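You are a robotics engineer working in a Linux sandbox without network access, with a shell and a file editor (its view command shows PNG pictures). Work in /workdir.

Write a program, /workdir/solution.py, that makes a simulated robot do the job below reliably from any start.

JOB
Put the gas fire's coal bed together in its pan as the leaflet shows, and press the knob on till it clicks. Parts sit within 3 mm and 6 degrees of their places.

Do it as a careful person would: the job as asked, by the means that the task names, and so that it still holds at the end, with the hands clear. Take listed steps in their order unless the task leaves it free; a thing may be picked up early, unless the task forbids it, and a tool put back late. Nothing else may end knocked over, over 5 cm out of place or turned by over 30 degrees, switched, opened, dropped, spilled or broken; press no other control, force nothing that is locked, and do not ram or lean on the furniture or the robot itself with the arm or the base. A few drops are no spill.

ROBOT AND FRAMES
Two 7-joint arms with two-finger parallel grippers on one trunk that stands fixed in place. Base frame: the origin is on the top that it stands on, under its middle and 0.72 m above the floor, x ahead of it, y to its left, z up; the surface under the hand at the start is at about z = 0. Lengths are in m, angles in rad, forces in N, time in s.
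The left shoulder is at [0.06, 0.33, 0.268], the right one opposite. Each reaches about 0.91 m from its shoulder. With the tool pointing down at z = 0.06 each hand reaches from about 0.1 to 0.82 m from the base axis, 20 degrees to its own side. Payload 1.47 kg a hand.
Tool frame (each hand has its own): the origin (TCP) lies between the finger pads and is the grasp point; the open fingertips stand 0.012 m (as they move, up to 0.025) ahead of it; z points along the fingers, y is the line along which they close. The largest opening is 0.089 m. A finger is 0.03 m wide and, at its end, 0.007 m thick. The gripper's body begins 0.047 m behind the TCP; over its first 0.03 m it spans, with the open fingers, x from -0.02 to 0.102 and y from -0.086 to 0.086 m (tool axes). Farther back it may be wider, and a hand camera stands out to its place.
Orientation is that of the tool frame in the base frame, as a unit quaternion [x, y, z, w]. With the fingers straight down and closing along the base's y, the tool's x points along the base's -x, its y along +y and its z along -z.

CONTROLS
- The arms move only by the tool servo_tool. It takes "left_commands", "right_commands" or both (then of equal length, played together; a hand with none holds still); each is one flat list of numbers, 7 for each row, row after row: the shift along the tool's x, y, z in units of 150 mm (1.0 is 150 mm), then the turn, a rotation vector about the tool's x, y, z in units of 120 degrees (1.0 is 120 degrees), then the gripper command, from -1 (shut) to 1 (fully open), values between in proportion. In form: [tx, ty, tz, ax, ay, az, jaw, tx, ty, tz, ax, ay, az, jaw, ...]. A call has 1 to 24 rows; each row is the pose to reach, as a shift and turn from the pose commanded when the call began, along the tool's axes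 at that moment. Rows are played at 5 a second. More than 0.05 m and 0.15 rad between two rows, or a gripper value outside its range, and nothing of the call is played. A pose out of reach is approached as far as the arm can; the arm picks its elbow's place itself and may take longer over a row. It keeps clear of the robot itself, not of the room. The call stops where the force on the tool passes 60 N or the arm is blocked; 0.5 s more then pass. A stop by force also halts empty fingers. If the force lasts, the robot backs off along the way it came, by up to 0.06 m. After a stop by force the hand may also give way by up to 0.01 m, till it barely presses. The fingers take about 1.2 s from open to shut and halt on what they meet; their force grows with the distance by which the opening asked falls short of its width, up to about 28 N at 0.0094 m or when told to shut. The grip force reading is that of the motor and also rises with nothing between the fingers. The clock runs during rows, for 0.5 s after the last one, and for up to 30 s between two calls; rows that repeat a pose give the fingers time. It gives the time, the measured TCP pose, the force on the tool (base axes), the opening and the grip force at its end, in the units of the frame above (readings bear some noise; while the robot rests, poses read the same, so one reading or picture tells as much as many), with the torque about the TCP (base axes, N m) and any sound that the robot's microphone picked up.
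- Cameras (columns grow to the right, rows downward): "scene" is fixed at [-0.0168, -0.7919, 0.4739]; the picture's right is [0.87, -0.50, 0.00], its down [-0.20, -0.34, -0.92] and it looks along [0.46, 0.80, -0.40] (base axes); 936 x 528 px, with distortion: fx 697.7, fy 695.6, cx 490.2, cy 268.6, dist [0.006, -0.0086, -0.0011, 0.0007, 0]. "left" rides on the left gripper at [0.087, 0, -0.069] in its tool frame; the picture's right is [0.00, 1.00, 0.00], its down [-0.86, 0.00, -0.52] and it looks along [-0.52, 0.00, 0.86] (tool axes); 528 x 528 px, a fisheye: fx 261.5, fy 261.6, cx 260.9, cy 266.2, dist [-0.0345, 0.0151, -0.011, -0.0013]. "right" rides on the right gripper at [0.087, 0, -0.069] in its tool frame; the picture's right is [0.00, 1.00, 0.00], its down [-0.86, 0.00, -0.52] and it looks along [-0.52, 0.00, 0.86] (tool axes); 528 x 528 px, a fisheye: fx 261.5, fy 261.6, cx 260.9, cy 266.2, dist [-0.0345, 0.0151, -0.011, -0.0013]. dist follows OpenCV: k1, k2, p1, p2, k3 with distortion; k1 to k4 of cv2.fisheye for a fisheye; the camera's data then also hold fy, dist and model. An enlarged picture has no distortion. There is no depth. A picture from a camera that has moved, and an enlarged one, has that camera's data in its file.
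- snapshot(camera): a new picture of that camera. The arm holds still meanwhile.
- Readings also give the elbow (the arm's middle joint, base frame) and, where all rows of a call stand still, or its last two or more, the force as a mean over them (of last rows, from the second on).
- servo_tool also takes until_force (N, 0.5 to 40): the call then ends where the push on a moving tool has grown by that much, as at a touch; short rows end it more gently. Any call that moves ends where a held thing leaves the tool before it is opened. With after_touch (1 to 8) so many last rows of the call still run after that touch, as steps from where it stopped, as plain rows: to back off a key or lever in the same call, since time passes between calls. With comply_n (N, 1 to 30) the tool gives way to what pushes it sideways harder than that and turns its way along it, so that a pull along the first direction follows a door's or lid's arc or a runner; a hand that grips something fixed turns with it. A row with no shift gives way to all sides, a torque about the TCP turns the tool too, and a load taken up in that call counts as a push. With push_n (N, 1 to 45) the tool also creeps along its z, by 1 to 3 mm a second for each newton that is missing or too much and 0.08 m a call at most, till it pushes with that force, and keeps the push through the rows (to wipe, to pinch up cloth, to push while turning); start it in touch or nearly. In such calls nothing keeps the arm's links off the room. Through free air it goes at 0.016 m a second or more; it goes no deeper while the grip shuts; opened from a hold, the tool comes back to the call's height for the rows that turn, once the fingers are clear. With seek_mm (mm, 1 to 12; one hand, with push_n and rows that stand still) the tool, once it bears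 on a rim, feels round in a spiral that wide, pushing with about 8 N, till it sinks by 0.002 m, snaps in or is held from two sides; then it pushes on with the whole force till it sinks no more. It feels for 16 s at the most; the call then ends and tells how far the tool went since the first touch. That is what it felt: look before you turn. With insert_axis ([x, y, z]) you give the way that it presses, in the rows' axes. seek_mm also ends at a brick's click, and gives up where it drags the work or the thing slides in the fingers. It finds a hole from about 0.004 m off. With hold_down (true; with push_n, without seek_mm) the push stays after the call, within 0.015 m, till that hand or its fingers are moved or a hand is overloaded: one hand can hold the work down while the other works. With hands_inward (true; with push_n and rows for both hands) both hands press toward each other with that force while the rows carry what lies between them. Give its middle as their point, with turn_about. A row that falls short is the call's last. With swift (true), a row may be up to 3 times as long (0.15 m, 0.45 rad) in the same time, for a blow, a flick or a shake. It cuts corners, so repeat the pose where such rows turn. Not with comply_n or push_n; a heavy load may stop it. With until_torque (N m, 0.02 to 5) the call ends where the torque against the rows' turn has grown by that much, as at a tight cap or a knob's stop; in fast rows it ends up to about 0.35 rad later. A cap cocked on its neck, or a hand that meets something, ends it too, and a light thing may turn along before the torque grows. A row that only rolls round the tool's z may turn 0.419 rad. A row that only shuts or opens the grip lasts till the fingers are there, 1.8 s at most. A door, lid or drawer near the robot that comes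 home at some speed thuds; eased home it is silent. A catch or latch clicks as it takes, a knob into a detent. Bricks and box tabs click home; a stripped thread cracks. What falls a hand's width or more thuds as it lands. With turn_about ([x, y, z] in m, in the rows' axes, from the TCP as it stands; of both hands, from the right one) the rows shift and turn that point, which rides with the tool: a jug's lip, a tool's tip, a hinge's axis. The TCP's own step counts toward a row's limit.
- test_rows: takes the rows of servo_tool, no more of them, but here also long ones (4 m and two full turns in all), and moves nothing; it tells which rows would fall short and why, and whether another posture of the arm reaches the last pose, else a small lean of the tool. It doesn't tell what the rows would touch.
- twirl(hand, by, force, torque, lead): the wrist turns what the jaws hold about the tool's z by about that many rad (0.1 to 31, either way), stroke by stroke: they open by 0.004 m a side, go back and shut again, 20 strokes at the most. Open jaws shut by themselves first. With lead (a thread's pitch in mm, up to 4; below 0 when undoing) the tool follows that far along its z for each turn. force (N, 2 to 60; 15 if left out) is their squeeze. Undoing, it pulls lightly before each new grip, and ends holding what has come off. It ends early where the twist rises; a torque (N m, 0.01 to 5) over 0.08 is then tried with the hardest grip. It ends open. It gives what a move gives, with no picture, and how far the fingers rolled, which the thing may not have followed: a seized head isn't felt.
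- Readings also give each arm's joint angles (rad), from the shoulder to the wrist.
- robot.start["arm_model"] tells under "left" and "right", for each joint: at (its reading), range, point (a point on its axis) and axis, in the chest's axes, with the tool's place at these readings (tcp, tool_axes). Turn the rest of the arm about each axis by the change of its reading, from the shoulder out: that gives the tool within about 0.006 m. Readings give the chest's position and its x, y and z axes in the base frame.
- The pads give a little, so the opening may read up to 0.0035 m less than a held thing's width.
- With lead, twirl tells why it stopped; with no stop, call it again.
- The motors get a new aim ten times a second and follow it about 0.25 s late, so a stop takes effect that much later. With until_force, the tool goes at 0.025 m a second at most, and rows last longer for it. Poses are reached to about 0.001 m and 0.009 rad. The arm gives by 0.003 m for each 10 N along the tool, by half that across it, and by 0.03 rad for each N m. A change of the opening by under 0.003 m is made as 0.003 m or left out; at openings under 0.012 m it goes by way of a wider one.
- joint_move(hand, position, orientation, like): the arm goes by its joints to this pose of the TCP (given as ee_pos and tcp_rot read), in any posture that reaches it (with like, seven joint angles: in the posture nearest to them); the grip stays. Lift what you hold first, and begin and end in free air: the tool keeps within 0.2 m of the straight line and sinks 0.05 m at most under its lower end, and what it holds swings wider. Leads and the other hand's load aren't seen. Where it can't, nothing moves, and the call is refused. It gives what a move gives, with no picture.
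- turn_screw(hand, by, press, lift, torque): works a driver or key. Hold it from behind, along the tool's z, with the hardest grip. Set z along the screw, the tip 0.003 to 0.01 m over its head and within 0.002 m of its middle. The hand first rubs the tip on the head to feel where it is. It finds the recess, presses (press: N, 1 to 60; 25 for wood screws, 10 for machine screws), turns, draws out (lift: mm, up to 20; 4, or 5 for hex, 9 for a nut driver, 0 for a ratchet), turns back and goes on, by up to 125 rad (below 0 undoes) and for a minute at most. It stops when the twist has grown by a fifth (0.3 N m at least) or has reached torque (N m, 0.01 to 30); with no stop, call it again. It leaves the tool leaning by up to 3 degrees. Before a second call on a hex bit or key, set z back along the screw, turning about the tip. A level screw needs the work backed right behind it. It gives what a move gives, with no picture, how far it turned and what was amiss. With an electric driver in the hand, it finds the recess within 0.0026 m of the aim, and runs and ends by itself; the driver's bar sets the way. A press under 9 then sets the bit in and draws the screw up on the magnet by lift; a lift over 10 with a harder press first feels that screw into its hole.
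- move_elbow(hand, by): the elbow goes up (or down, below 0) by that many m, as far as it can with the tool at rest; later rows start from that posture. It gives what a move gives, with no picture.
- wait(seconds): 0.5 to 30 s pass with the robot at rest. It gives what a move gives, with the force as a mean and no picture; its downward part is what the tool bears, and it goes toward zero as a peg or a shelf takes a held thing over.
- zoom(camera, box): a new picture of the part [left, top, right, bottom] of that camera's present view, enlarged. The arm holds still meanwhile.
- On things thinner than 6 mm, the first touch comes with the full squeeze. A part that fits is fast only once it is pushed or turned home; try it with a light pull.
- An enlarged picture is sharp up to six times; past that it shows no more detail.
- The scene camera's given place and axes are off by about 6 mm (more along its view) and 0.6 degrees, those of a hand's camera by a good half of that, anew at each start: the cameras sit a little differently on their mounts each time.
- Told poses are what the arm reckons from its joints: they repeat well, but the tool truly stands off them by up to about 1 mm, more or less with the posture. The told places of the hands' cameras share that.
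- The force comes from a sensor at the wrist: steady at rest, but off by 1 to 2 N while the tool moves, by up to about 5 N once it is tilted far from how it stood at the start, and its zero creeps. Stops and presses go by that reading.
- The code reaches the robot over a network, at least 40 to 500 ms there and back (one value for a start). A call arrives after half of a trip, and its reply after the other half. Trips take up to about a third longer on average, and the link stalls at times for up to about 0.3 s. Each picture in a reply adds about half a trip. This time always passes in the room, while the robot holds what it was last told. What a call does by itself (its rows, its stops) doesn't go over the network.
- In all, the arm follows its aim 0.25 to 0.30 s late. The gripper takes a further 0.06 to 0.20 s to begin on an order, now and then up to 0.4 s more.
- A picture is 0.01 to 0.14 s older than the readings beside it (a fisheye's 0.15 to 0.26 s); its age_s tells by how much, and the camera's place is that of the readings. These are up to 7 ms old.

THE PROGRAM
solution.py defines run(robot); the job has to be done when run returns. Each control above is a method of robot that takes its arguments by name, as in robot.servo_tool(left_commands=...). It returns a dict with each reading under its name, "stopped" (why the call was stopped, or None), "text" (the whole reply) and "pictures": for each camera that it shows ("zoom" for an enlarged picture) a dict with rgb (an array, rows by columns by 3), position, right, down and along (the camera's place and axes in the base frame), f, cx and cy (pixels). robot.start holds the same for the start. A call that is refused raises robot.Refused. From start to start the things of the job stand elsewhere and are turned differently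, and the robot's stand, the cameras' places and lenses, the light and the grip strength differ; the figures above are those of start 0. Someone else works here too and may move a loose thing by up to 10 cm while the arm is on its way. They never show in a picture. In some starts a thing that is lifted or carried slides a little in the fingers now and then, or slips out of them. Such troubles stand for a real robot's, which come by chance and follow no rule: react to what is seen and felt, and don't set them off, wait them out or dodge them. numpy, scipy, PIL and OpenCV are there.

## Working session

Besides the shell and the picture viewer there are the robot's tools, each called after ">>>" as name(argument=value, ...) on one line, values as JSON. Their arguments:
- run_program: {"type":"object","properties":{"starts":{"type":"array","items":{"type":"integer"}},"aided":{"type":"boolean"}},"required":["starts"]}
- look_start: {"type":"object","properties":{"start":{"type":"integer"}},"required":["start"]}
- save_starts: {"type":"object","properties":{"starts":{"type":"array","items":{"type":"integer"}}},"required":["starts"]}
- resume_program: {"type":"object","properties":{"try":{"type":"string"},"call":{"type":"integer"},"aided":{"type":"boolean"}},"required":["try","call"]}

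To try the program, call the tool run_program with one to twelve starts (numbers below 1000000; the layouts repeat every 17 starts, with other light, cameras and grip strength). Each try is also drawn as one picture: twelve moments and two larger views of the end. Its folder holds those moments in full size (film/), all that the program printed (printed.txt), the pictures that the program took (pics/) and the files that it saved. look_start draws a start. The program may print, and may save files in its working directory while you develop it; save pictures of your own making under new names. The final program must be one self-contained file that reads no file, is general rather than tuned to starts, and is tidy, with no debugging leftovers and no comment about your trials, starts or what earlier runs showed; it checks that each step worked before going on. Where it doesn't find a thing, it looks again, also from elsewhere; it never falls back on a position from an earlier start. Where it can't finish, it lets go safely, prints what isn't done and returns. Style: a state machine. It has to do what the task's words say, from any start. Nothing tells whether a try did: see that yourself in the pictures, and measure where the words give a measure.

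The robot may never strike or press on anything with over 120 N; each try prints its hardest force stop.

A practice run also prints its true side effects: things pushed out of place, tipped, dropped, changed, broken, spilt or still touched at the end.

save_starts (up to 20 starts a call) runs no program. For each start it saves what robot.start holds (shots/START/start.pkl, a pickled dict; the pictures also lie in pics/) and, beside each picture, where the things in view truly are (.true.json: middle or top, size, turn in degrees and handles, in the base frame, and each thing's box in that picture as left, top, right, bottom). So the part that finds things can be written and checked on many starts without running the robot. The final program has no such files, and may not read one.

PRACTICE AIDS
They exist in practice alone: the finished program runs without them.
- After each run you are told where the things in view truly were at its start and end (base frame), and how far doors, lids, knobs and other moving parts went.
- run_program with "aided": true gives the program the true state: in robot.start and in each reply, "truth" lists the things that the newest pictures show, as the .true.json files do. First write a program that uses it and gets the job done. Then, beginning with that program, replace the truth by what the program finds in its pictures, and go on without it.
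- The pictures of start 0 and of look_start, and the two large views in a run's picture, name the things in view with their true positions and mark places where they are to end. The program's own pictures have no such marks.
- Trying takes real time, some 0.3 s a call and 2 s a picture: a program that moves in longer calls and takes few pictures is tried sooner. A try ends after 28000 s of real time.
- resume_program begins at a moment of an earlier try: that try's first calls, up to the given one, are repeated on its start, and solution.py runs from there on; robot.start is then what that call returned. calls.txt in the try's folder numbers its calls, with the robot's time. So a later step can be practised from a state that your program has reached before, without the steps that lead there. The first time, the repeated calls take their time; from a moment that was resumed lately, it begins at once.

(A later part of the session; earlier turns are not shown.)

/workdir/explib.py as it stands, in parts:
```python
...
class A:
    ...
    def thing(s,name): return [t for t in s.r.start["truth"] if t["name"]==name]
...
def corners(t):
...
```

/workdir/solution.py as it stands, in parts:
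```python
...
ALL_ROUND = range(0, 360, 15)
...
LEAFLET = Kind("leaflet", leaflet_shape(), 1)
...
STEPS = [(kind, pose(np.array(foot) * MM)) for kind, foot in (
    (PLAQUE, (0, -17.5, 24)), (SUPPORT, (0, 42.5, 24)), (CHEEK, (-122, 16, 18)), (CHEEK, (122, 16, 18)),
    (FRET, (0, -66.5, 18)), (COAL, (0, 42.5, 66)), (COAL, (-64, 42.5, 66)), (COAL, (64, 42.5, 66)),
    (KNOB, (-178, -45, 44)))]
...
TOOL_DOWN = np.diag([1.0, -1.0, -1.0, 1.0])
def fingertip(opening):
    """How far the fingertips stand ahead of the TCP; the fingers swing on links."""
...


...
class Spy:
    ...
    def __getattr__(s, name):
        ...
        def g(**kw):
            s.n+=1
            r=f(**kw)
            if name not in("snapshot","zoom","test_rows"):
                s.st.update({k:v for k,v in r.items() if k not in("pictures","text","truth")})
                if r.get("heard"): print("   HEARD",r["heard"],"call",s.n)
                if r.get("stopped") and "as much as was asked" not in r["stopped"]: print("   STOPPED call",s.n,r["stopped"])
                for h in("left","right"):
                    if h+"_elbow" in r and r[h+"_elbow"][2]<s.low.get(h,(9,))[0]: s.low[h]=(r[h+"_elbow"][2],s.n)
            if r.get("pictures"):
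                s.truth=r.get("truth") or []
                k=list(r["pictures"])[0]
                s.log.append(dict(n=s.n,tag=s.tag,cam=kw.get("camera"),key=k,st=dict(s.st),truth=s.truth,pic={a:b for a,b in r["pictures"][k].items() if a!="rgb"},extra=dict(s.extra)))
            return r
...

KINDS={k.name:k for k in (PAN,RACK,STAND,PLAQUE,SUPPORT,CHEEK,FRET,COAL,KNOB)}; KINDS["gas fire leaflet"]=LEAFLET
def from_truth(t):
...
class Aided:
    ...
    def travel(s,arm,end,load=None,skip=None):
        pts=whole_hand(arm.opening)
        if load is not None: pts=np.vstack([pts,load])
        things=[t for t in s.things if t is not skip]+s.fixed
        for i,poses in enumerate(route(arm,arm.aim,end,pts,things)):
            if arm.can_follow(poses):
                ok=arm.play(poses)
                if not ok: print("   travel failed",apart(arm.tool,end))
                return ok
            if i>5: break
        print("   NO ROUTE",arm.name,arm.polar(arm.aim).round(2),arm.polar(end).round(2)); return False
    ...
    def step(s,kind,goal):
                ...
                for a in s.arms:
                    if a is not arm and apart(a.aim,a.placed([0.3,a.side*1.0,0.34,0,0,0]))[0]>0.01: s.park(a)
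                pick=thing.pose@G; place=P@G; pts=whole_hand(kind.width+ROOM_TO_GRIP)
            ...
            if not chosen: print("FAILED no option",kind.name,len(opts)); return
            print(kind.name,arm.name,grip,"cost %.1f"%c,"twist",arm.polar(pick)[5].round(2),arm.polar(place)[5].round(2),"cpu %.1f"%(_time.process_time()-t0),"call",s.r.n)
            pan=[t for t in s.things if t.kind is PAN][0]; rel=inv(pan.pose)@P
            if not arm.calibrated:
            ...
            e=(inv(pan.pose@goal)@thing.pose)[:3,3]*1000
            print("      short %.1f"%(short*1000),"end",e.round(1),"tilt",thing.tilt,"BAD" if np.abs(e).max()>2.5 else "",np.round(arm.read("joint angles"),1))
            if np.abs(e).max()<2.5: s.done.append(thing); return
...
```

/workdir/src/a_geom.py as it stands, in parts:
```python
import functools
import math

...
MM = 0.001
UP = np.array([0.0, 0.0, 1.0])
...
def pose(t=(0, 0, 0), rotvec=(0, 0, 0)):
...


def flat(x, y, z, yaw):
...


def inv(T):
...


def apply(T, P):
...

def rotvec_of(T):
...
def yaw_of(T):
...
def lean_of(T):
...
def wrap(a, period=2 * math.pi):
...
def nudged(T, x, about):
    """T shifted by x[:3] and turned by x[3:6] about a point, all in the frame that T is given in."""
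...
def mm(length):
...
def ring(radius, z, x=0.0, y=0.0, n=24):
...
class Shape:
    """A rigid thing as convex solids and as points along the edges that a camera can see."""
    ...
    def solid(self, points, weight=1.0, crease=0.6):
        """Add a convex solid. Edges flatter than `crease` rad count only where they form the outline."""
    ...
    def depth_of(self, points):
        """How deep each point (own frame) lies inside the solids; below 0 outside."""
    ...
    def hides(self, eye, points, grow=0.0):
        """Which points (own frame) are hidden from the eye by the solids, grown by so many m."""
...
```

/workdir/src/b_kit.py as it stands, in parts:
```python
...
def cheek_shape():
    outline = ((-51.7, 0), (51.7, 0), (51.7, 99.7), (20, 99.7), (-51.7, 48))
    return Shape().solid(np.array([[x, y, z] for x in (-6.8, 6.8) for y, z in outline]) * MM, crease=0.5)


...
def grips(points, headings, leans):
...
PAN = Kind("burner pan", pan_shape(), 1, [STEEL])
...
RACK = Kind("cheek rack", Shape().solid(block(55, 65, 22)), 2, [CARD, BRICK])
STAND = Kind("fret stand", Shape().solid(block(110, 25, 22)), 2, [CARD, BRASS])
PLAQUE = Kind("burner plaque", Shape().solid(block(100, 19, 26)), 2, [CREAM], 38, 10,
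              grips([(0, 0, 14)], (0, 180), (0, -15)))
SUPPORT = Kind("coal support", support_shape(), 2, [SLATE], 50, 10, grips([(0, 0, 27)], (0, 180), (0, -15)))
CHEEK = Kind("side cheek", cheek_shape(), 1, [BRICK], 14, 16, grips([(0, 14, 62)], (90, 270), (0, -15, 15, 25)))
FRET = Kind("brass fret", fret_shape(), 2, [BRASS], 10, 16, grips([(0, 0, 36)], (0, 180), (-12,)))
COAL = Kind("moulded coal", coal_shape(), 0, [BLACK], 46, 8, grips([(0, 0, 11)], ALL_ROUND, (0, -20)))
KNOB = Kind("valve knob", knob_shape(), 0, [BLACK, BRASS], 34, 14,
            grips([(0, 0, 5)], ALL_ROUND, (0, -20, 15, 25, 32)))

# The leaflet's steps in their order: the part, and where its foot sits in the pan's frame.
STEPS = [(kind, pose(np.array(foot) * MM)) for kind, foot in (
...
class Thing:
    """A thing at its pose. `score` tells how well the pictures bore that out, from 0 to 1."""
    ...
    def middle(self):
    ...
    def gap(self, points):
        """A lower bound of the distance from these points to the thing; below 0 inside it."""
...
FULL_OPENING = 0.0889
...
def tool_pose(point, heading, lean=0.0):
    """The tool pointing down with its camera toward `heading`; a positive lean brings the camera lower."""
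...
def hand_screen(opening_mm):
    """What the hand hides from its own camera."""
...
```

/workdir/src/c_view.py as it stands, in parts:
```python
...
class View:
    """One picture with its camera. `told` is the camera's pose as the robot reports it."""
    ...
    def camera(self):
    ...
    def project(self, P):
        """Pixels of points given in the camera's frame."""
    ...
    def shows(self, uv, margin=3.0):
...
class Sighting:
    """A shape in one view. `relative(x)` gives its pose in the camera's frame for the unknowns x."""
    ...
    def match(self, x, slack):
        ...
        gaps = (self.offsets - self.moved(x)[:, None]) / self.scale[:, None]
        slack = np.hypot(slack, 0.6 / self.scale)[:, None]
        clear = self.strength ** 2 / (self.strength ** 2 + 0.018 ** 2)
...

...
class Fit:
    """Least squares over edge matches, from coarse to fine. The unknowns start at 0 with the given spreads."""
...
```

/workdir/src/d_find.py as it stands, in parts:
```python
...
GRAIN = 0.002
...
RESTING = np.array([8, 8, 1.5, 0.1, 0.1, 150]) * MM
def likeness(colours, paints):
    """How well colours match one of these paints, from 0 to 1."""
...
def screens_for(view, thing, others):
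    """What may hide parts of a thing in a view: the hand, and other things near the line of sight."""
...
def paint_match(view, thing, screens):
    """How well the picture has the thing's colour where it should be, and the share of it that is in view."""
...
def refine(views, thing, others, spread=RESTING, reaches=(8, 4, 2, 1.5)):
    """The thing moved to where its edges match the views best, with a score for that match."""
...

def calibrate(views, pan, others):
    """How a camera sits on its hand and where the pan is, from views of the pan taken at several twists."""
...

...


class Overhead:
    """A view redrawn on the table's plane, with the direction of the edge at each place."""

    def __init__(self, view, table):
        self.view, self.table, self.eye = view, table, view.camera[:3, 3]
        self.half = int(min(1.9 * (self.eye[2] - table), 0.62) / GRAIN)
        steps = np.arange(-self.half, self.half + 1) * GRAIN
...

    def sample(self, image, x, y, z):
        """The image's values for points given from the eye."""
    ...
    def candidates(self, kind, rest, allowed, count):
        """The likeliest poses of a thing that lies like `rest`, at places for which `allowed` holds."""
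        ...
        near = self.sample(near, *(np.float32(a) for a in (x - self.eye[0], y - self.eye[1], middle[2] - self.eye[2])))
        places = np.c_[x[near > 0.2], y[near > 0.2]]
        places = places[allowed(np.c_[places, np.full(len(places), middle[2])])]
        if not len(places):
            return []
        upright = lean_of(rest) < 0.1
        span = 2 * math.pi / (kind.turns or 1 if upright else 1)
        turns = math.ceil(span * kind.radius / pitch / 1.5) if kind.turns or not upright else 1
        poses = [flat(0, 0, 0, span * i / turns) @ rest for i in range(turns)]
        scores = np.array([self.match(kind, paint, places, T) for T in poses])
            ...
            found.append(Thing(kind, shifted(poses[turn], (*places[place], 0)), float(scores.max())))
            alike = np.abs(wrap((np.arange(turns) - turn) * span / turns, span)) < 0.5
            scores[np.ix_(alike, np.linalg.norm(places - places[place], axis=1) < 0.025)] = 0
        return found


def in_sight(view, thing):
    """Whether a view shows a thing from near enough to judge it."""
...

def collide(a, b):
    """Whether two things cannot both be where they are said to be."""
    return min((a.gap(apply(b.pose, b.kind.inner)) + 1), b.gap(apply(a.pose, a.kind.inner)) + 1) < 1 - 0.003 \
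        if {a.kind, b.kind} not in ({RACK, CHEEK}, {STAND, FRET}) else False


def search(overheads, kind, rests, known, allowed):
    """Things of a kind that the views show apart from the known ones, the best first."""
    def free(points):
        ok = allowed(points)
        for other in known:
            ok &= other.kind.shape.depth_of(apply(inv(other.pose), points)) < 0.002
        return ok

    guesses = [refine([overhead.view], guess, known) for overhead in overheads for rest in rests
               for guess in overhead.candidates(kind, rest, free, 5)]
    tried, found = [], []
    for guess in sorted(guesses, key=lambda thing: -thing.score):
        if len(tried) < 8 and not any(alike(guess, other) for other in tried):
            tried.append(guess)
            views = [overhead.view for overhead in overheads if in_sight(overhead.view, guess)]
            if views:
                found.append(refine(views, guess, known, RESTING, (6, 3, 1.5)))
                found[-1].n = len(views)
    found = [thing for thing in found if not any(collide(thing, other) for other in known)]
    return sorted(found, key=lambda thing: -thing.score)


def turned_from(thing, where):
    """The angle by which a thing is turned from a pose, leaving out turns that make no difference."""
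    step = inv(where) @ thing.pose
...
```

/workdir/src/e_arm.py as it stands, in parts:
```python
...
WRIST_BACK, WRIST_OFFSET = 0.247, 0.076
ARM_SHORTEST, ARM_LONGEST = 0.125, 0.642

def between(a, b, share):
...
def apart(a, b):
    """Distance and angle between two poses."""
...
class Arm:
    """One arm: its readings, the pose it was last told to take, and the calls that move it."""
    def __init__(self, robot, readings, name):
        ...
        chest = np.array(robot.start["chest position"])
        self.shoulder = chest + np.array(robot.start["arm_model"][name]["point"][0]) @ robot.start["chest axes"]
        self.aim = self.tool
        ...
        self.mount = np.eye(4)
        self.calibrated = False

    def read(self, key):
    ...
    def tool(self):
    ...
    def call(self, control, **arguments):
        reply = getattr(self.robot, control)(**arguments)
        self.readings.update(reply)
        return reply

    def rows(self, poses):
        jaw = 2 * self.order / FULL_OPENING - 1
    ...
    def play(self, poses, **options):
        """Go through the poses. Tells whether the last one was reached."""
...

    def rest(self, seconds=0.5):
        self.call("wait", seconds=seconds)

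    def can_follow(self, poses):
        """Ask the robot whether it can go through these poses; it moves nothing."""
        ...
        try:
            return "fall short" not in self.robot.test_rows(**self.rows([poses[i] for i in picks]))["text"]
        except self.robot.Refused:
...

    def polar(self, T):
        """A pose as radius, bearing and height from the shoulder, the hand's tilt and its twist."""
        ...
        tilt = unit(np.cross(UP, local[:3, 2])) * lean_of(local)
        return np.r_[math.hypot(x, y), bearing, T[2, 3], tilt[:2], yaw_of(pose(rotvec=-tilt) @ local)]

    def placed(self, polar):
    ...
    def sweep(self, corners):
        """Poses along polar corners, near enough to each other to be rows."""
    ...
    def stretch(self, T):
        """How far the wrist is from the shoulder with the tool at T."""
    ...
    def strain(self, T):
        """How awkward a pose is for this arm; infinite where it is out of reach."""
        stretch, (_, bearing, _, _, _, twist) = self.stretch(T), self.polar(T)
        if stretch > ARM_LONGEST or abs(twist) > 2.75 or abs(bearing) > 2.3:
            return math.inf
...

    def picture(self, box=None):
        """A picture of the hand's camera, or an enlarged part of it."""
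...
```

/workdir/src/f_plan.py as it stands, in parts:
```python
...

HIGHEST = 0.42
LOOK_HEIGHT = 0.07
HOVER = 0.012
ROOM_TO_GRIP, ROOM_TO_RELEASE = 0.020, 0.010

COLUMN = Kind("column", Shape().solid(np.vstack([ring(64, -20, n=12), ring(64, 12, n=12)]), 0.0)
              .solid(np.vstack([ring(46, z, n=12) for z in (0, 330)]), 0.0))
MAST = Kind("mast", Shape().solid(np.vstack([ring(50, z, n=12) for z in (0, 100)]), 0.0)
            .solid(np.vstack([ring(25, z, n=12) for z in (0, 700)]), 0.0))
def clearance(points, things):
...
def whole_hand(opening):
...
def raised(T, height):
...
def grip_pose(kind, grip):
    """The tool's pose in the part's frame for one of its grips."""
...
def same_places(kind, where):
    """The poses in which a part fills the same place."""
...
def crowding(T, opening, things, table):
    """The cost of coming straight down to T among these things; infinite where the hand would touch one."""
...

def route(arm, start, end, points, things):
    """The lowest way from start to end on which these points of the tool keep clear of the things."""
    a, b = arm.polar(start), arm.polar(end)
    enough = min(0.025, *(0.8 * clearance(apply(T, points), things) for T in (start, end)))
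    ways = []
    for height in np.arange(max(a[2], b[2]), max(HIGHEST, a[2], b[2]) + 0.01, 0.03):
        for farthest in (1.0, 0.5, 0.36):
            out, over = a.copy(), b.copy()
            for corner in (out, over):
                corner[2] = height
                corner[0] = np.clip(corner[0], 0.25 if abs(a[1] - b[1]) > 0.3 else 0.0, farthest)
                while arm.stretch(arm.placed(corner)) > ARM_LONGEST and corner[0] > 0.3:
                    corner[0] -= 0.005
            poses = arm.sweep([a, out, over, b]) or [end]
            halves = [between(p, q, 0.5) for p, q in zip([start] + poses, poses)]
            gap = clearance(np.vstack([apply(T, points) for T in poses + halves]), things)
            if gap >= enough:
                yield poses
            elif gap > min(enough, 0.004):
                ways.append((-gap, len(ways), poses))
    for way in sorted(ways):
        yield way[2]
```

```bash
cd /workdir && python - <<'E'
s=open('src/e_arm.py').read()
s=s.replace('''        return np.r_[math.hypot(x, y), bearing, T[2, 3], tilt[:2], yaw_of(pose(rotvec=-tilt) @ local)]
''','''        twist = yaw_of(pose(rotvec=-tilt) @ local)
        if abs(twist) > MOST_TWIST + 0.1:
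            wrist = self.side * self.read("joint angles")[6]
            twist = wrist + wrap(twist - wrist)
        return np.r_[math.hypot(x, y), bearing, T[2, 3], tilt[:2], twist]
''').replace("abs(twist) > 2.75","abs(twist) > MOST_TWIST").replace("ARM_SHORTEST, ARM_LONGEST = 0.125, 0.642","ARM_LONGEST, MOST_TWIST = 0.642, 2.75\nPARKED_JOINTS = [-1.0, -0.6, 0.0, 2.25, 0.0, 1.45, 0.0]")
s=s.replace('''        self.calibrated = False
''','''        self.grey = np.zeros(3)
        self.parked = self.placed([0.3, self.side, 0.34, 0, 0, 0])
''')
s=s.replace('''    def rest(self''','''    def unwind(self):
        """Go by the joints to the parking pose, with the elbow up."""
        try:
            self.call("joint_move", hand=self.name, position=self.parked[:3, 3].tolist(), like=PARKED_JOINTS,
                      orientation=Rotation.from_matrix(self.parked[:3, :3]).as_quat().tolist())
        except self.robot.Refused:
            return
        self.aim = self.tool

    def rest(self''')
s=s.replace(s[s.index("    def picture(self"):],'''    def look(self):
        """A picture of the hand's camera, taken at rest."""
        self.rest()
        picture = self.robot.snapshot(camera=self.name)["pictures"][self.name]
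        return View(picture, self, self.tool, self.opening)
''')
open('src/e_arm.py','w').write(s)

s=open('src/c_view.py').read()
s=s.replace("np.hypot(slack, 0.6 / self.scale)","np.hypot(slack, 0.7 / self.scale)")
open('src/c_view.py','w').write(s)

s=open('src/d_find.py').read()
a=s.index("def calibrate("); b=s.index("class Overhead")
s=s[:a]+'''def best_of(views, guesses, others, spread=RESTING, reaches=(5, 3, 1.5)):
    return max((refine(views, guess, others, spread, reaches) for guess in guesses), key=lambda thing: thing.score)


def spun(thing, count=18):
    """A thing in several turns about the upright through its middle."""
    turns = np.outer(np.arange(count) * 2 * math.pi / count, (0, 0, 0, 0, 0, 1))
    return [Thing(thing.kind, nudged(thing.pose, turn, thing.middle)) for turn in turns]


def calibrate(views, pan, others):
    """How a camera sits on its hand and where the pan is, from views of the pan taken at several twists."""
    def relative(x, view):
        return inv(view.told @ pose(x[6:9], x[9:12])) @ nudged(pan.pose, x, pan.middle)

    sightings = [Sighting(view, PAN.shape, functools.partial(relative, view=view), screens_for(view, pan, others))
                 for view in views]
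    spread = np.array([8, 8, 8, 0.3, 0.3, 30, 2.5, 2.5, 2.5, 5, 5, 5]) * MM
    fits = [Fit(sightings, spread, (first, 10, 7, 5, 3, 2, 1.5, 1.5)) for first in (20, 14, 7)]
    fit = max(fits, key=lambda f: f.score)
    return pose(fit.x[6:9], fit.x[9:12]), Thing(PAN, nudged(pan.pose, fit.x, pan.middle), fit.score)


'''+s[b:]
s=s.replace("self.half = int(min(1.9 * (self.eye[2] - table), 0.62) / GRAIN)","self.half = int(min(1.9 * (self.eye[2] - table), 0.56) / GRAIN)")
s=s.replace('''        places = np.c_[x[near > 0.2], y[near > 0.2]]
''','''        likely = (near > 0.2) & (np.hypot(x - self.eye[0], y - self.eye[1]) < 0.26 + 0.6 * kind.radius)
        places = np.c_[x[likely], y[likely]]
''')
s=s.replace('''        upright = lean_of(rest) < 0.1
        span = 2 * math.pi / (kind.turns or 1 if upright else 1)
        turns = math.ceil(span * kind.radius / pitch / 1.5) if kind.turns or not upright else 1
''','''        span = math.pi if kind.turns == 2 and abs(rest[2, 0]) < 0.1 and lean_of(rest) < 0.1 else 2 * math.pi
        turns = math.ceil(span * kind.radius / pitch / 1.5)
''')
s=s.replace('''            alike = np.abs(wrap((np.arange(turns) - turn) * span / turns, span)) < 0.5
            scores[np.ix_(alike,''','''            similar = np.abs(wrap((np.arange(turns) - turn) * span / turns, span)) < (0.5 if kind.turns else 4)
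            scores[np.ix_(similar,''')
s=s[:s.index("def collide(")]+'''def collide(a, b):
    """Whether two things cannot both be where they are said to be."""
    if {a.kind, b.kind} in SOCKETS:
        return False
    return min(a.gap(apply(b.pose, b.kind.inner)), b.gap(apply(a.pose, a.kind.inner))) < -0.003


def turned_from(thing, where):
    """The angle by which a thing is turned from a pose, leaving out turns that make no difference."""
    step = inv(where) @ thing.pose
    if not thing.kind.turns:
        return lean_of(step)
    return math.hypot(lean_of(step), wrap(yaw_of(step), 2 * math.pi / thing.kind.turns))


def alike(a, b, distance=0.008, angle=0.15):
    return np.linalg.norm(a.middle - b.middle) < distance and turned_from(a, b.pose) < angle


def colours_around(views, thing, table):
    """The colours that the views show on the table round a thing."""
    points = ring(mm(thing.kind.radius) + 25, 0, n=36) + (*thing.middle[:2], table)
    colours = []
    for view in views:
        uv = view.project(apply(inv(view.camera), points))
        back = inv(view.tool)
        seen = view.shows(uv) & ~hand_screen(mm(view.opening)).hides(apply(back, view.camera[:3, 3]), apply(back, points))
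        colours.append(view.sample(uv[None])[0][seen])
    return np.vstack(colours)
'''
open('src/d_find.py','w').write(s)

s=open('src/b_kit.py').read()
s=s.replace('''grips([(0, 0, 14)], (0, 180), (0, -15)))''','''grips([(x, 0, 14) for x in (0, -25, 25, -50, 50)], (0, 180), (0, -15)))''')
s=s.replace('''50, 10, grips([(0, 0, 27)], (0, 180), (0, -15)))''','''50, 10,
               grips([(x, 0, 27) for x in (0, -20, 20)], (0, 180), (0, -15)))''')
s=s.replace('''# The leaflet's steps''','''# The holders that parts come in, with their places there; and all pairs of things of which one sits in the other.
HOLDERS = {CHEEK: (RACK, [flat(x, 0, 0.008, yaw) for x in (-0.03, 0.03) for yaw in (0, math.pi)]),
           FRET: (STAND, [flat(0, 0, 0.008, 0)])}
SOCKETS = [{RACK, CHEEK}, {STAND, FRET}, {SUPPORT, COAL}] + [{PAN, kind} for kind in (PLAQUE, SUPPORT, CHEEK, FRET, KNOB)]

# The leaflet's steps''')
s=s.replace('''    return Shape().solid(np.array([[x, y, z] for x in (-6.8, 6.8) for y, z in outline]) * MM, crease=0.5)
''','''    shape = Shape().solid(np.array([[x, y, z] for x in (-6.8, 6.8) for y, z in outline]) * MM, crease=0.5)
    shape.edges[np.abs(shape.edges[:, 3]) > 0.9, 13] *= 3
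    return shape
''')
open('src/b_kit.py','w').write(s)

s=open('src/f_plan.py').read()
a=s.index("def route(")
s=s[:a]+'''def route(arm, start, end, points, things):
    """Ways from start to end, the lowest first, on which these points of the tool keep clear of the things."""
    a, b = arm.polar(start), arm.polar(end)
    at_ends = min(CLEAR, *(0.8 * clearance(apply(T, points), things) for T in (start, end)))
    tight = []
    for height in np.arange(max(a[2], b[2]), max(HIGHEST, a[2], b[2]) + 0.01, 0.03):
        for farthest in (1.0, 0.5, 0.36):
            out, over = a.copy(), b.copy()
            for corner in (out, over):
                corner[2] = height
                corner[0] = np.clip(corner[0], 0.25 if abs(a[1] - b[1]) > 0.3 else 0.0, farthest)
                while arm.stretch(arm.placed(corner)) > ARM_LONGEST and corner[0] > 0.3:
                    corner[0] -= 0.005
            poses = arm.sweep([a, out, over, b]) or [end]
            passed = poses + [between(p, q, 0.5) for p, q in zip([start] + poses, poses)]
            near = [T for T in passed if min(apart(T, start)[0], apart(T, end)[0]) < 0.05]
            far = [T for T in passed if min(apart(T, start)[0], apart(T, end)[0]) >= 0.05]
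            gaps = [clearance(np.vstack([apply(T, points) for T in part]), things) if part else 1.0
                    for part in (near, far)]
            if gaps[0] >= at_ends and gaps[1] >= CLEAR:
                yield poses
            elif min(gaps) > min(at_ends, 0.004):
                tight.append((-sum(gaps), len(tight), poses))
    for way in sorted(tight):
        yield way[2]


def viewpoints(arm, target, distance, things, heading=None, side_on=False):
    """Tool poses from which the hand's camera looks down on a point, the handiest first.

    They have the camera toward the heading, or across it when side_on is asked for."""
    choices = []
    for towards in np.radians(range(0, 360, 30)):
        for lean in (0.0, -0.3, 0.3):
            for farther in (0.0, 0.06):
                T = tool_pose(target, towards, lean) @ pose((-0.07, 0, -distance - farther))
                cost = arm.strain(T) + 3 * abs(lean) + 20 * farther + 0.3 * abs(arm.polar(T)[5] - arm.polar(arm.aim)[5])
                if heading is not None:
                    cost += 4 * abs(wrap(towards - heading))
                if cost < math.inf and clearance(apply(T, whole_hand(FULL_OPENING)), things) > CLEAR:
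                    choices.append((cost, len(choices), T))
    return [T for _, _, T in sorted(choices)]
'''
s=s.replace("HIGHEST = 0.42\n","HIGHEST, CLEAR = 0.42, 0.025\n")
open('src/f_plan.py','w').write(s)
E
```

```text
(no output)
```

```bash
cd /workdir && sed -i 's/def viewpoints(arm, target, distance, things, heading=None, side_on=False):/def viewpoints(arm, target, distance, things, heading=None):/; s/    """Tool poses from which the hand.s camera looks down on a point, the handiest first.$/    """Tool poses from which the hand'"'"'s camera looks down on a point, the handiest first."""/' src/f_plan.py && python - <<'E'
s=open('src/f_plan.py').read()
s=s.replace('''

    They have the camera toward the heading, or across it when side_on is asked for."""''','')
s+='''

Move = collections.namedtuple("Move", "cost thing arm grip opening place")


def seat_moves(arm, thing, seat, others, table):
    """The ways in which an arm can take an upright part to its seat."""
    kind, moves, costs = thing.kind, [], {}
    for grip in kind.grips:
        G = grip_pose(kind, grip)
        pick = thing.pose @ G
        cost = max(arm.strain(pick), arm.strain(raised(pick, LOOK_HEIGHT))) + abs(grip[2]) / 10 + abs(grip[0][0]) / 8
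        if cost == math.inf:
            continue
        picking, room = min((crowding(pick, kind.width + room, others, table) + extra, room)
                            for room, extra in ROOMS_TO_GRIP)
        places = []
        for turn, place in enumerate(same_places(kind, seat)):
            T = place @ G
            key = tuple(T.round(4).ravel() + 0.0)
            if key not in costs:
                costs[key] = max(arm.strain(T), arm.strain(raised(T, LOOK_HEIGHT)))
                if costs[key] < math.inf:
                    costs[key] += crowding(T, kind.width + ROOM_TO_RELEASE, others, table)
            places.append((costs[key] + (2.0 if turn and kind is COAL else 0.0), turn, place))
        placing, _, place = min(places)
        moves.append(Move(cost + picking + placing, thing, arm, G, kind.width + room, place))
    return [move for move in moves if move.cost < math.inf]
'''
s=s.replace("ROOM_TO_GRIP, ROOM_TO_RELEASE = 0.020, 0.010","ROOMS_TO_GRIP = ((0.020, 0.0), (0.008, 3.0))\nROOM_TO_RELEASE = 0.010")
open('src/f_plan.py','w').write(s)
s=open('src/a_geom.py').read()
s=s.replace("import functools","import collections\nimport functools")
open('src/a_geom.py','w').write(s)
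E
cat > src/g_scene.py <<'E'


# ---------------------------------------------------------------- what is known, and looking for the rest

SURE, FAIR, FAINT = 0.6, 0.45, 0.25
LOOSE = np.array([8, 8, 8, 120, 120, 150]) * MM
SURVEY = [(0.24, bearing) for bearing in (0.75, -0.2, -0.95)]
WIDER_SURVEY = [(0.45, bearing) for bearing in (0.6, 0.0, -0.6)] + [(0.22, 1.4), (0.22, -1.4)]


class Scene:
    """The things found so far, and the moves of the arms that serve to look at them."""

    def __init__(self, arms):
        self.arms = arms
        self.robot_parts = [Thing(COLUMN, pose((*arm.shoulder[:2], 0))) for arm in arms] + [Thing(MAST, pose())]
        self.things, self.seated, self.ruled_out = [], [], []
        self.pan, self.table, self.ground = None, 0.0, None
        self.active = arms[0]

    def of_kind(self, kind):
        return [thing for thing in self.things if thing.kind is kind]

    def others(self, thing):
        return [other for other in self.things + self.robot_parts if other is not thing]

    def shift_pan(self, where):
        for thing in self.seated:
            thing.pose = where @ inv(self.pan.pose) @ thing.pose
        self.pan.pose = where

    # -- moving about

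    def travel(self, arm, end, held=None, in_hand=None):
        """Go to a pose round all known things. Tells whether the tool got there."""
        points = whole_hand(max(arm.opening, arm.order if held is None else 0.0))
        if held:
            points = np.vstack([points, apply(in_hand, held.kind.shape.edges[::3, :3])])
        for poses in itertools.islice(route(arm, arm.aim, end, points, self.others(held)), 6):
            if arm.can_follow(poses):
                return arm.play(poses)
        return False

    def park(self, arm):
        if apart(arm.aim, arm.parked)[0] > 0.01 and not self.travel(arm, arm.parked):
            arm.move(raised(arm.aim, max(0.0, arm.parked[2, 3] - arm.aim[2, 3])))
        strange = np.abs(np.array(arm.read("joint angles")) - PARKED_JOINTS).max() > 1.2
        if (strange or apart(arm.aim, arm.parked)[0] > 0.01) and arm.aim[2, 3] > 0.3:
            arm.unwind()

    def use(self, arm):
        """Make room for an arm."""
        for other in self.arms:
            if other is not arm:
                self.park(other)
        self.active = arm

    def look_at(self, target, distance, heading=None):
        """A view down on a point by the handier arm, or None."""
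        def bother(arm):
            return np.linalg.norm(target[:2] - arm.shoulder[:2]) + (0.0 if arm is self.active else 0.35)

        for arm in sorted(self.arms, key=bother):
            for T in viewpoints(arm, target, distance, self.others(None), heading)[:3]:
                self.use(arm)
                if self.travel(arm, T):
                    return arm.look()
        return None

    def survey(self, arm, stations):
        self.use(arm)
        arm.order = FULL_OPENING
        poses = [arm.placed([radius, arm.side * bearing, 0.34, 0, -0.1, 0]) for radius, bearing in stations]
        return [arm.look() for T in poses if self.travel(arm, T)]

    # -- finding

    def within_reach(self, points):
        ok = np.zeros(len(points), bool)
        for arm in self.arms:
            ok |= np.linalg.norm(points[:, :2] - arm.shoulder[:2], axis=1) < 0.72
        return ok & (points[:, 0] > -0.05)

    def on_ground(self, views, thing):
        """From 0 to 1: how far the top round a thing looks like the top that the pan stands on."""
        if self.ground is None or thing.kind is LEAFLET or self.pan.gap(thing.middle[None]) < thing.kind.radius:
            return 1.0
        colours = colours_around(views, thing, self.table)
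        return min(1.0, 0.3 + 2 * likeness(colours, [self.ground]).mean()) if len(colours) else 0.5

    def guesses(self, views, kind, rests, near=None):
        """Things of a kind that the views seem to show besides the known ones, the likeliest first."""
        known = self.others(None)

        def free(points):
            ok = self.within_reach(points)
            if near is not None:
                ok &= np.linalg.norm(points[:, :2] - near[:2], axis=1) < 0.2
            for other in known:
                ok &= other.kind.shape.depth_of(apply(inv(other.pose), points)) < 0.002
            return ok

        spread = RESTING if self.pan else RESTING * (1, 1, 5, 1, 1, 1)
        seeds = [refine([view], guess, known, spread) for view in views for rest in rests
                 for guess in overhead_of(view, self.table).candidates(kind, raised(rest, self.table), free, 4)]
        seeds.sort(key=lambda thing: -thing.score)
        if kind in HOLDERS:
            holder, places = HOLDERS[kind]
            seeds = [Thing(kind, thing.pose @ place) for thing in self.of_kind(holder) for place in places] + seeds
        tried, found = [], []
        for seed in seeds:
            showing = [view for view in views if in_sight(view, seed)]
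            if showing and len(tried) < 10 and not any(alike(seed, other) for other in tried + self.ruled_out):
                tried.append(seed)
                thing = refine(showing, seed, known, spread, (6, 3, 1.5))
                thing.score *= self.on_ground(showing, thing)
                if thing.score > FAINT and not any(collide(thing, other) for other in known):
                    found.append(thing)
        return sorted(found, key=lambda thing: -thing.score)

    def closer(self, guess):
        """A thing as two near views from different sides show it."""
        views = []
        for turn in (1.0, -1.0):
            bearing = self.active.polar(guess.pose)[1]
            views += filter(None, [self.look_at(guess.middle, 0.07 + guess.kind.radius, bearing + turn)])
        if not views:
            return guess
        starts = spun(guess, 18 if guess.kind is COAL else 2)
        thing = best_of(views, starts, self.others(guess), RESTING, (10, 5, 3, 1.5))
        thing.score *= self.on_ground(views, thing)
        return thing

    def find(self, kind, views, near=None):
        """Look for one more thing of a kind in these views, and from close by where they leave doubt."""
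        for guess in self.guesses(views, kind, rests_of(kind), near)[:2]:
            thing = guess if guess.score > SURE or kind in (PAN, LEAFLET) else self.closer(guess)
            if thing.score > FAIR and not any(collide(thing, other) for other in self.others(None)):
                self.things.append(thing)
                return thing
            self.ruled_out.append(guess)
        return None

    def hunt(self, kind, near=None):
        """Look for a thing of a kind afresh: round a point if one is given, then all over the table."""
        self.ruled_out = []
        if near is not None:
            target = np.r_[near[:2], self.table]
            bearing = self.active.polar(pose(target))[1]
            views = [view for turn in (0.9, -0.9) if (view := self.look_at(target, 0.22, bearing + turn))]
            if thing := self.find(kind, views, near):
                return thing
        for stations in (SURVEY, WIDER_SURVEY):
            for arm in sorted(self.arms, key=lambda arm: arm is not self.active):
                if thing := self.find(kind, self.survey(arm, stations)):
                    return thing
        return None

    def calibrate(self, arm):
        """Look at the pan from three sides to learn how the hand's camera sits. Gives the views, or None."""
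        self.use(arm)
        radius, bearing = arm.polar(self.pan.pose)[:2]
        views = []
        for twist, tilt_x, tilt_y, distance in ((-1.5, -0.3, 0, 0.27), (1.5, 0.3, 0, 0.27), (0, 0, -0.25, 0.19)):
            over = arm.placed([radius, bearing, self.table, tilt_x, tilt_y, twist]) @ pose((-0.04, 0, -distance))
            polar = arm.polar(over)
            polar[0] = max(polar[0], 0.2)
            while polar[0] > 0.2 and (arm.stretch(arm.placed(polar)) > ARM_LONGEST - 0.04 or clearance(
                    apply(arm.placed(polar), whole_hand(FULL_OPENING)), self.others(None)) < CLEAR):
                polar[0] -= 0.01
            if self.travel(arm, arm.placed(polar)):
                views.append(arm.look())
        if len(views) < 2:
            return None
        mount, pan = calibrate(views, self.pan, self.others(self.pan))
        if pan.score < SURE:
            return None
        arm.mount, self.pan.pose, self.table = mount, pan.pose, pan.pose[2, 3]
        self.ground = (np.median(colours_around(views, pan, self.table), axis=0), (0.45, 0.15, 0.05))
        return views

    # -- checking

    def recheck(self, view, thing):
        """Bring a thing's pose up to date from a near view. Tells whether it is still about there."""
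        tilted = lean_of(thing.pose) > 0.03
        starts = [thing] + (spun(thing)[1:] if thing.kind is COAL and not tilted else [])
        seen = best_of([view], starts, self.others(thing), RESTING * (0.5, 0.5, 1, 1, 1, 0.5))
        if seen.score > FAIR:
            thing.pose = seen.pose
        return seen.score > FAIR


@functools.lru_cache(maxsize=12)
def overhead_of(view, table):
    return Overhead(view, table)


def rests_of(kind):
    """The ways in which a thing may lie, with the table's top at height 0."""
    return [pose((0, 0, 0.008 if kind in HOLDERS else 0.0))]
E
cat > src/h_job.py <<'E'


# ---------------------------------------------------------------- the job

MOST_ATTEMPTS = 10
IN_HAND = np.array([3, 1, 8, 15, 70, 15]) * MM
PAN_DRIFT = np.array([2, 2, 1.5, 2, 2, 8]) * MM


def sighted_in_hand(view, kind, expected, others):
    """A held part as the view shows it; it may have slid down or tipped between the pads."""
    to_base = view.tool
    screens = screens_for(view, Thing(kind, to_base @ expected), others)[:1]
    back = inv(view.camera) @ to_base
    spread = IN_HAND if kind.turns else IN_HAND * (0.7, 1, 1, 3, 1, 8)
    sighting = Sighting(view, kind.shape, lambda x: back @ nudged(expected, x, np.zeros(3)), screens)
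    fits = [Fit([sighting], spread, (5, 3, 1.5, 1.5), (0, 0, down, 0, pitch, 0))
            for down in (0, 0.005, 0.01, 0.016, 0.024) for pitch in (0, -0.07, 0.07)]
    fit = max(fits, key=lambda f: f.score - 0.01 * np.sum((f.x / spread) ** 2))
    part = Thing(kind, to_base @ nudged(expected, fit.x, np.zeros(3)))
    part.score = fit.score * min(1.0, 1.6 * paint_match(view, part, screens)[0])
    return part


class Job:
    """The state machine. Each state is a method that gives the next one, or None at the end."""

    def __init__(self, robot):
        readings = dict(robot.start)
        self.arms = [Arm(robot, readings, name) for name in ("left", "right")]
        self.scene = Scene(self.arms)
        self.views = []
        self.placed = [None] * len(STEPS)
        self.step, self.attempts = 0, collections.Counter()
        self.move, self.in_hand, self.misses = None, None, 0
        self.clicked = False
        self.trouble = ""

    def run(self):
        state = self.start
        while state:
            state = state()

    def fail(self, trouble):
        self.trouble = trouble
        return self.finish

    # -- getting to know the table

    def start(self):
        for arm in self.arms:
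            arm.move(raised(arm.aim, max(0.0, 0.33 - arm.aim[2, 3])))
        for arm in sorted(self.arms, key=lambda arm: -arm.side * arm.polar(arm.aim)[1]):
            self.scene.park(arm)
        return self.find_pan

    def find_pan(self):
        scene = self.scene
        self.views = [view for arm in self.arms for view in scene.survey(arm, SURVEY)]
        guesses = [guess for view in self.views for guess in scene.guesses([view], PAN, rests_of(PAN))]
        best = max(guesses, key=lambda thing: thing.score, default=None)
        if best and best.score > FAIR:
            scene.things.append(best)
        scene.pan = scene.things[0] if scene.things else scene.hunt(PAN)
        if not scene.pan:
            return self.fail("the pan was not found")
        scene.find(LEAFLET, self.views) or scene.hunt(LEAFLET)
        return self.calibrate

    def calibrate(self):
        for arm in self.arms[::-1]:
            views = self.scene.calibrate(arm) or self.scene.calibrate(arm)
            if not views:
                return self.fail(f"the {arm.name} camera got no good view of the pan")
            self.views += views
        return self.take_stock

    def take_stock(self):
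        scene = self.scene
        for leaflet in scene.of_kind(LEAFLET):
            leaflet.pose = refine([v for v in self.views if in_sight(v, leaflet)] or self.views, leaflet, []).pose
        parts = [kind for kind, _ in STEPS]
        missing = [kind for kind in [RACK, STAND] + parts if not scene.find(kind, self.views)]
        for kind in missing:
            if kind in parts:
                scene.hunt(kind)
        return self.choose

    # -- one part after the other

    def choose(self):
        scene = self.scene
        if all(self.placed):
            return self.press if not self.clicked else self.inspect
        self.step = self.placed.index(None)
        kind, seat = STEPS[self.step]
        self.attempts[self.step] += 1
        if self.attempts[self.step] > MOST_ATTEMPTS:
            return self.fail(f"the {kind.name} would not go into its place")
        loose = [thing for thing in scene.of_kind(kind) if thing not in scene.seated]
        if not loose:
            return self.choose if scene.hunt(kind) else self.fail(f"no {kind.name} was found")
        moves = [move for thing in loose for arm in self.arms
                 for move in seat_moves(arm, thing, scene.pan.pose @ seat, scene.others(thing), scene.table)]
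        for move in sorted(moves, key=lambda move: move.cost)[:12]:
            scene.use(move.arm)
            if self.feasible(move):
                self.move = move._replace(place=inv(scene.pan.pose) @ move.place)
                return self.approach
        return self.fail(f"there is no way to take the {kind.name} to its place")

    def feasible(self, move):
        arm, scene, hand = move.arm, self.scene, whole_hand(move.opening)
        pick, place = move.thing.pose @ move.grip, move.place @ move.grip
        there = next(route(arm, arm.aim, raised(pick, LOOK_HEIGHT), hand, scene.others(None)), None)
        over = next(route(arm, raised(pick, 0.04), raised(place, 0.05), hand, scene.others(move.thing)), None)
        return there and over and arm.can_follow(there[::3] + [there[-1], pick] + over[::3] + [over[-1], place])

    def approach(self):
        _, thing, arm, grip, arm.order, _ = self.move
        expected = Thing(thing.kind, thing.pose)
        if not self.scene.travel(arm, raised(thing.pose @ grip, LOOK_HEIGHT)):
            self.scene.park(arm)
            return self.choose
        if not self.scene.recheck(arm.look(), thing):
            return self.look_again
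        same = apart(expected.pose, thing.pose)
        return self.grasp if same[0] < 0.006 and same[1] < 0.12 else self.choose

    def look_again(self):
        thing = self.move.thing
        self.scene.things.remove(thing)
        if not self.scene.hunt(thing.kind, thing.middle):
            return self.fail(f"the {thing.kind.name} was not found again")
        return self.choose

    def grasp(self):
        _, thing, arm, grip, _, _ = self.move
        pick, expected = thing.pose @ grip, Thing(thing.kind, thing.pose)
        arm.move(raised(pick, LOOK_HEIGHT - 0.01))
        there = arm.move(pick, 0.005, until_force=10) and self.scene.recheck(arm.look(), thing)
        if there and alike(thing, expected, 0.004, 0.08):
            arm.grip(0.0)
            self.in_hand = inv(grip)
            if self.holding():
                return self.lift
            arm.grip(self.move.opening)
        arm.move(raised(arm.aim, LOOK_HEIGHT), 0.02)
        return self.choose if there else self.look_again

    def holding(self):
        return abs(self.move.arm.opening - self.move.thing.kind.width) < 0.0055

    def watch_part(self):
        """Look at the held part. Gives the view, or None if the part is no longer in the fingers."""
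        _, thing, arm, _, _, _ = self.move
        view = arm.look()
        if not self.holding():
            return None
        part = sighted_in_hand(view, thing.kind, self.in_hand, [])
        if part.score > FAINT:
            self.in_hand = inv(view.tool) @ part.pose
        thing.pose, thing.score = view.tool @ self.in_hand, part.score
        return view

    def lift(self):
        arm = self.move.arm
        arm.move(raised(arm.aim, 0.04), 0.02)
        self.misses = 0
        return self.carry if self.watch_part() else self.lost

    def seated_tool(self, height=0.0):
        """The tool's pose with the held part so far above its seat."""
        return raised(self.scene.pan.pose @ self.move.place @ inv(self.in_hand), height)

    def carry(self):
        _, thing, arm, _, _, _ = self.move
        for _ in range(2):
            if self.scene.travel(arm, self.seated_tool(thing.kind.depth + 0.03), thing, self.in_hand):
                return self.align
            if not self.watch_part():
                return self.lost
        return self.fail(f"the {thing.kind.name} could not be carried to its place")

    def align(self):
        _, thing, arm, _, _, _ = self.move
        for _ in range(4):
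            view = self.watch_part()
            if not view:
                return self.lost
            pan = refine([view], self.scene.pan, self.scene.others(self.scene.pan), PAN_DRIFT, (4, 2, 1.5))
            if pan.score > FAINT:
                self.scene.shift_pan(pan.pose)
            hover = self.seated_tool(thing.kind.depth + HOVER)
            distance, angle = apart(hover, arm.tool)
            arm.move(hover, 0.01)
            if distance < 0.002 and angle < 0.02:
                break
        return self.insert

    def insert(self):
        _, thing, arm, _, _, _ = self.move
        arm.move(self.seated_tool(-0.006), 0.003, until_force=8)
        if not self.holding():
            return self.lost
        short = arm.tool[2, 3] - self.seated_tool()[2, 3]
        self.short = short
        if short < 0.5 * thing.kind.depth:
            return self.release
        self.misses += 1
        if self.misses > 2:
            return self.release
        if self.misses == 2:
            return self.feel_in
        arm.move(raised(arm.aim, HOVER), 0.01)
        return self.align

    def feel_in(self):
        _, thing, arm, _, _, _ = self.move
        down = (-UP @ arm.aim[:3, :3]).tolist()
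        arm.play([arm.aim] * 4, push_n=10, seek_mm=5, insert_axis=down)
        if not self.holding():
            return self.lost
        if arm.tool[2, 3] - self.seated_tool()[2, 3] < 0.5 * thing.kind.depth:
            return self.release
        arm.move(raised(arm.aim, HOVER), 0.01)
        return self.align

    def release(self):
        _, thing, arm, _, _, _ = self.move
        thing.pose = arm.tool @ self.in_hand
        arm.grip(thing.kind.width + ROOM_TO_RELEASE)
        arm.move(raised(arm.aim, LOOK_HEIGHT), 0.02)
        return self.check

    def check(self):
        scene, thing = self.scene, self.move.thing
        seat = scene.pan.pose @ self.move.place
        if not self.sits(thing, seat):
            return self.choose if thing.score > FAIR else self.look_again
        self.placed[self.step] = thing
        scene.seated.append(thing)
        return self.choose

    def sits(self, thing, seat):
        """Look whether a part is in its seat, and note where it is."""
        scene, views = self.scene, []
        heading = yaw_of(scene.active.aim)
        for turn in (0.8, -0.8):
            view = scene.look_at(apply(seat, thing.kind.middle), 0.06 + 0.7 * thing.kind.radius, heading + turn)
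            if not view:
                continue
            views.append(view)
            before = scene.pan.pose
            pan = refine(views, scene.pan, scene.others(scene.pan), PAN_DRIFT, (4, 2, 1.5))
            if pan.score > FAINT:
                scene.shift_pan(pan.pose)
            seat = scene.pan.pose @ inv(before) @ seat
            inside = refine(views, Thing(thing.kind, seat), scene.others(thing), IN_SEAT, (3, 2, 1.5))
            starts = [thing, inside] + [Thing(thing.kind, raised(seat, h * thing.kind.depth)) for h in (0.5, 1)]
            free = best_of(views, starts, scene.others(thing), LOOSE * 0.6, (6, 3, 2, 1.5))
            self.info = (round(inside.score, 2), round(free.score, 2), ((inv(seat) @ free.pose)[:3, 3] / MM).round(1),
                         round(math.degrees(turned_from(free, seat)), 1), len(views))
            if inside.score > max(FAIR, 0.9 * free.score) and apart(inside.pose, seat)[0] < 0.003:
                thing.pose, thing.score = inside.pose, inside.score
                return True
            thing.pose, thing.score = free.pose, free.score
        return False

    def lost(self):
        _, thing, arm, _, _, _ = self.move
        thing.pose = arm.tool @ self.in_hand
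        arm.grip(self.move.opening)
        arm.move(raised(arm.aim, LOOK_HEIGHT), 0.02)
        return self.look_again

    def press(self):
        scene, knob = self.scene, self.placed[-1]
        self.attempts["press"] += 1
        if self.attempts["press"] > 3:
            return self.fail("the knob did not click")
        top = apply(knob.pose, (0, 0, KNOB.shape.corners[:, 2].max()))
        poses = [(arm, tool_pose(top, heading, lean) @ pose((0, 0, -fingertip(0.0))), lean)
                 for arm in self.arms for heading in np.radians(ALL_ROUND) for lean in (0.0, 0.2)]
        costs = [arm.strain(T) + 20 * lean + (arm is not scene.active) + crowding(T, 0.0, scene.others(knob), scene.table)
                 for arm, T, lean in poses]
        for i in np.argsort(costs)[:4]:
            arm, T, _ = poses[i]
            scene.use(arm)
            arm.order = 0.0
            if costs[i] < math.inf and scene.travel(arm, raised(T, 0.02)):
                arm.grip(0.0)
                arm.move(raised(T, -0.008), 0.003, until_force=6)
                arm.play([arm.aim] * 15, push_n=45)
                arm.move(raised(T, 0.04), 0.02)
                break
        self.clicked = "snap" in " ".join(scene.active.heard)
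        return self.choose

    def inspect(self):
        return self.finish

    def finish(self):
        for arm in sorted(self.arms, key=lambda arm: arm is not self.scene.active):
            self.scene.park(arm)
        undone = [kind.name for (kind, _), thing in zip(STEPS, self.placed) if not thing]
        if self.trouble:
            print(f"Not finished: {self.trouble}. Not in place: {', '.join(undone) or 'nothing'}.")
        else:
            print("The coal bed is laid and the knob has clicked on.")
        return None


IN_SEAT = np.array([1.5, 1.5, 0.5, 4, 4, 20]) * MM
E
python - <<'E'
s=open('/workdir/src/a_geom.py').read()
s=s.replace("import math","import itertools\nimport math"); open('/workdir/src/a_geom.py','w').write(s)
s=open('/workdir/src/e_arm.py').read()
s=s.replace('''        self.readings.update(reply)
''','''        self.readings.update(reply)
        if reply.get("heard"):
            self.heard.append(str(reply["heard"]))
''').replace("        self.grey = np.zeros(3)\n","        self.grey = np.zeros(3)\n        self.heard = []\n")
open('/workdir/src/e_arm.py','w').write(s)
E
cat > devlog.py <<'E'


import pickle as _pickle, time as _time, traceback as _tb
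np.set_printoptions(precision=2,suppress=True,linewidth=200)
_F=open("dev.txt","w")
def say(*a): print(*a,file=_F,flush=True)
KINDS={k.name:k for k in (PAN,RACK,STAND,PLAQUE,SUPPORT,CHEEK,FRET,COAL,KNOB)}; KINDS["gas fire leaflet"]=LEAFLET
class Spy:
    def __init__(s, robot):
        s.r=robot; s.start=robot.start; s.Refused=robot.Refused; s.n=0; s.log=[]; s.tag=""; s.job=None
        s.st={k:v for k,v in robot.start.items() if k not in("pictures","arm_model","text")}; s.truth=robot.start.get("truth") or []; s.low={}
    def __getattr__(s, name):
        f=getattr(s.r,name)
        def g(**kw):
            s.n+=1
            try: r=f(**kw)
            except s.Refused as e: say("      REFUSED",name,s.n,str(e)[:200]); raise
            if name=="test_rows" and "fall short" in r["text"]: say("      test_rows",s.n,r["text"][:160].replace("\n"," "))
            if name=="joint_move": say("      joint_move",kw["hand"],s.n,r["stopped"])
            if "seek_mm" in kw: say("      seek",s.n,r["text"][:300].replace("\n"," "))
            if name not in("snapshot","zoom","test_rows"):
                s.st.update({k:v for k,v in r.items() if k not in("pictures","text","truth")})
                if r.get("heard"): say("      HEARD",r["heard"],"call",s.n)
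                if r.get("stopped") and "as much as was asked" not in r["stopped"]: say("      STOPPED call",s.n,r["stopped"][:100])
                for h in("left","right"):
                    if h+"_elbow" in r and r[h+"_elbow"][2]<s.low.get(h,(9,))[0]: s.low[h]=(r[h+"_elbow"][2],s.n)
            if r.get("pictures"):
                s.truth=r.get("truth") or []; j=s.job
                k=list(r["pictures"])[0]
                s.log.append(dict(n=s.n,tag=s.tag,cam=kw.get("camera"),key=k,st=dict(s.st),truth=s.truth,pic={a:b for a,b in r["pictures"][k].items() if a!="rgb"},
                    things=[(t.kind.name,t.pose.copy(),t in j.scene.seated,j.move is not None and t is j.move.thing) for t in j.scene.things],mounts={a.name:a.mount for a in j.arms},in_hand=j.in_hand,table=j.scene.table,ground=j.scene.ground))
            return r
        return g
    def off(s,t):
        ts=[x for x in s.truth if KINDS.get(x["name"]) is t.kind]
        if not ts: return ""
        P=apply(t.pose,t.kind.shape.corners); c=t.middle
        x=min(ts,key=lambda x:np.linalg.norm(c-x["centre"])); e=(c-x["centre"])*1000
        if t.kind is COAL: e=(apply(t.pose,(0,0,0.021))-x["centre"])*1000
        return "err %s tilt %.0f/%s dyaw %.0f"%(e.round(1),math.degrees(lean_of(t.pose)),x["tilt"],math.degrees(wrap(yaw_of(t.pose)-math.radians(x["yaw"]),2*math.pi/(t.kind.turns or 1))))
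def _wrap(cls,name,after):
    f=getattr(cls,name)
    def g(self,*a,**k):
        r=f(self,*a,**k); after(self,r,*a,**k); return r
    setattr(cls,name,g)
def _t(t): return "%s %.2f at %s lean %.0f"%(t.kind.name,t.score,(t.middle*1000).round(),math.degrees(lean_of(t.pose))) if t else "None"
def run(robot):
    spy=Spy(robot); job=spy.job=Job(spy); t0=_time.process_time(); seq=[]
    _wrap(Scene,"guesses",lambda s,r,v,k,*a,**kw: say("    guesses",k.name,len(v),[(round(float(t.score),2),(t.middle*1000).round().astype(int).tolist()) for t in r[:3]]))
    _wrap(Scene,"closer",lambda s,r,g,*a: say("    closer",_t(r),spy.off(r)))
    _wrap(Scene,"calibrate",lambda s,r,a: say("    calib",a.name,bool(r),(a.mount[:3,3]*1000).round(1),(rotvec_of(a.mount)*1000).round(1),spy.off(s.pan)))
    _wrap(Scene,"travel",lambda s,r,a,*x,**k: r or say("      travel failed",a.name,a.polar(a.aim),a.polar(x[0]),"call",spy.n))
    _wrap(Scene,"recheck",lambda s,r,v,t: say("    recheck",r,spy.off(t)))
    def watched(j,r):
        if r is None: say("    not held",j.move.arm.opening); return
        d=j.in_hand@j.move.grip; say("    held %.2f"%j.move.thing.score,"slid",(d[:3,3]*1000).round(1),np.degrees(rotvec_of(d)).round(1),spy.off(j.move.thing))
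    _wrap(Job,"watch_part",watched)
    _wrap(Job,"sits",lambda j,r,t,seat: say("    sits",r,getattr(j,"info",None),spy.off(t)))
    try:
        state=job.start
        while state:
            name=state.__name__; m=job.move; spy.tag=name+(" "+m.thing.kind.name if m and name not in("choose","inspect") else "")
            if name not in("choose","lift","release"): say(spy.tag,"call",spy.n,"t %.0f cpu %.0f"%(spy.st["time"],_time.process_time()-t0))
            state=state(); seq.append(name)
            if name=="insert": say("    short %.1f"%(1000*getattr(job,"short",9)))
            if name=="choose" and state.__name__=="approach": m=job.move; say("CHOSE",m.thing.kind.name,m.arm.name,"cost %.1f"%m.cost,"lean %.0f"%math.degrees(lean_of(m.grip@TOOL_DOWN)),"open %.3f"%m.opening)
    except Exception: say(_tb.format_exc()); print("CRASH",_tb.format_exc()[-300:])
    finally:
        say("END",job.trouble or "ok","calls",spy.n,"pics",len(spy.log),"t %.0f cpu %.0f"%(spy.st["time"],_time.process_time()-t0),"elbows",spy.low,{k:seq.count(k) for k in("grasp","insert","feel_in","lost","look_again","press")})
        _pickle.dump(spy.log,open("log.pkl","wb"))
E
cat > build.sh <<'E'
cd /workdir; cat src/[a-h]_*.py devlog.py > solution.py; python -m pyflakes solution.py 2>/dev/null; python -c "import solution"
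E
sh build.sh
```

```text
(no output)
```

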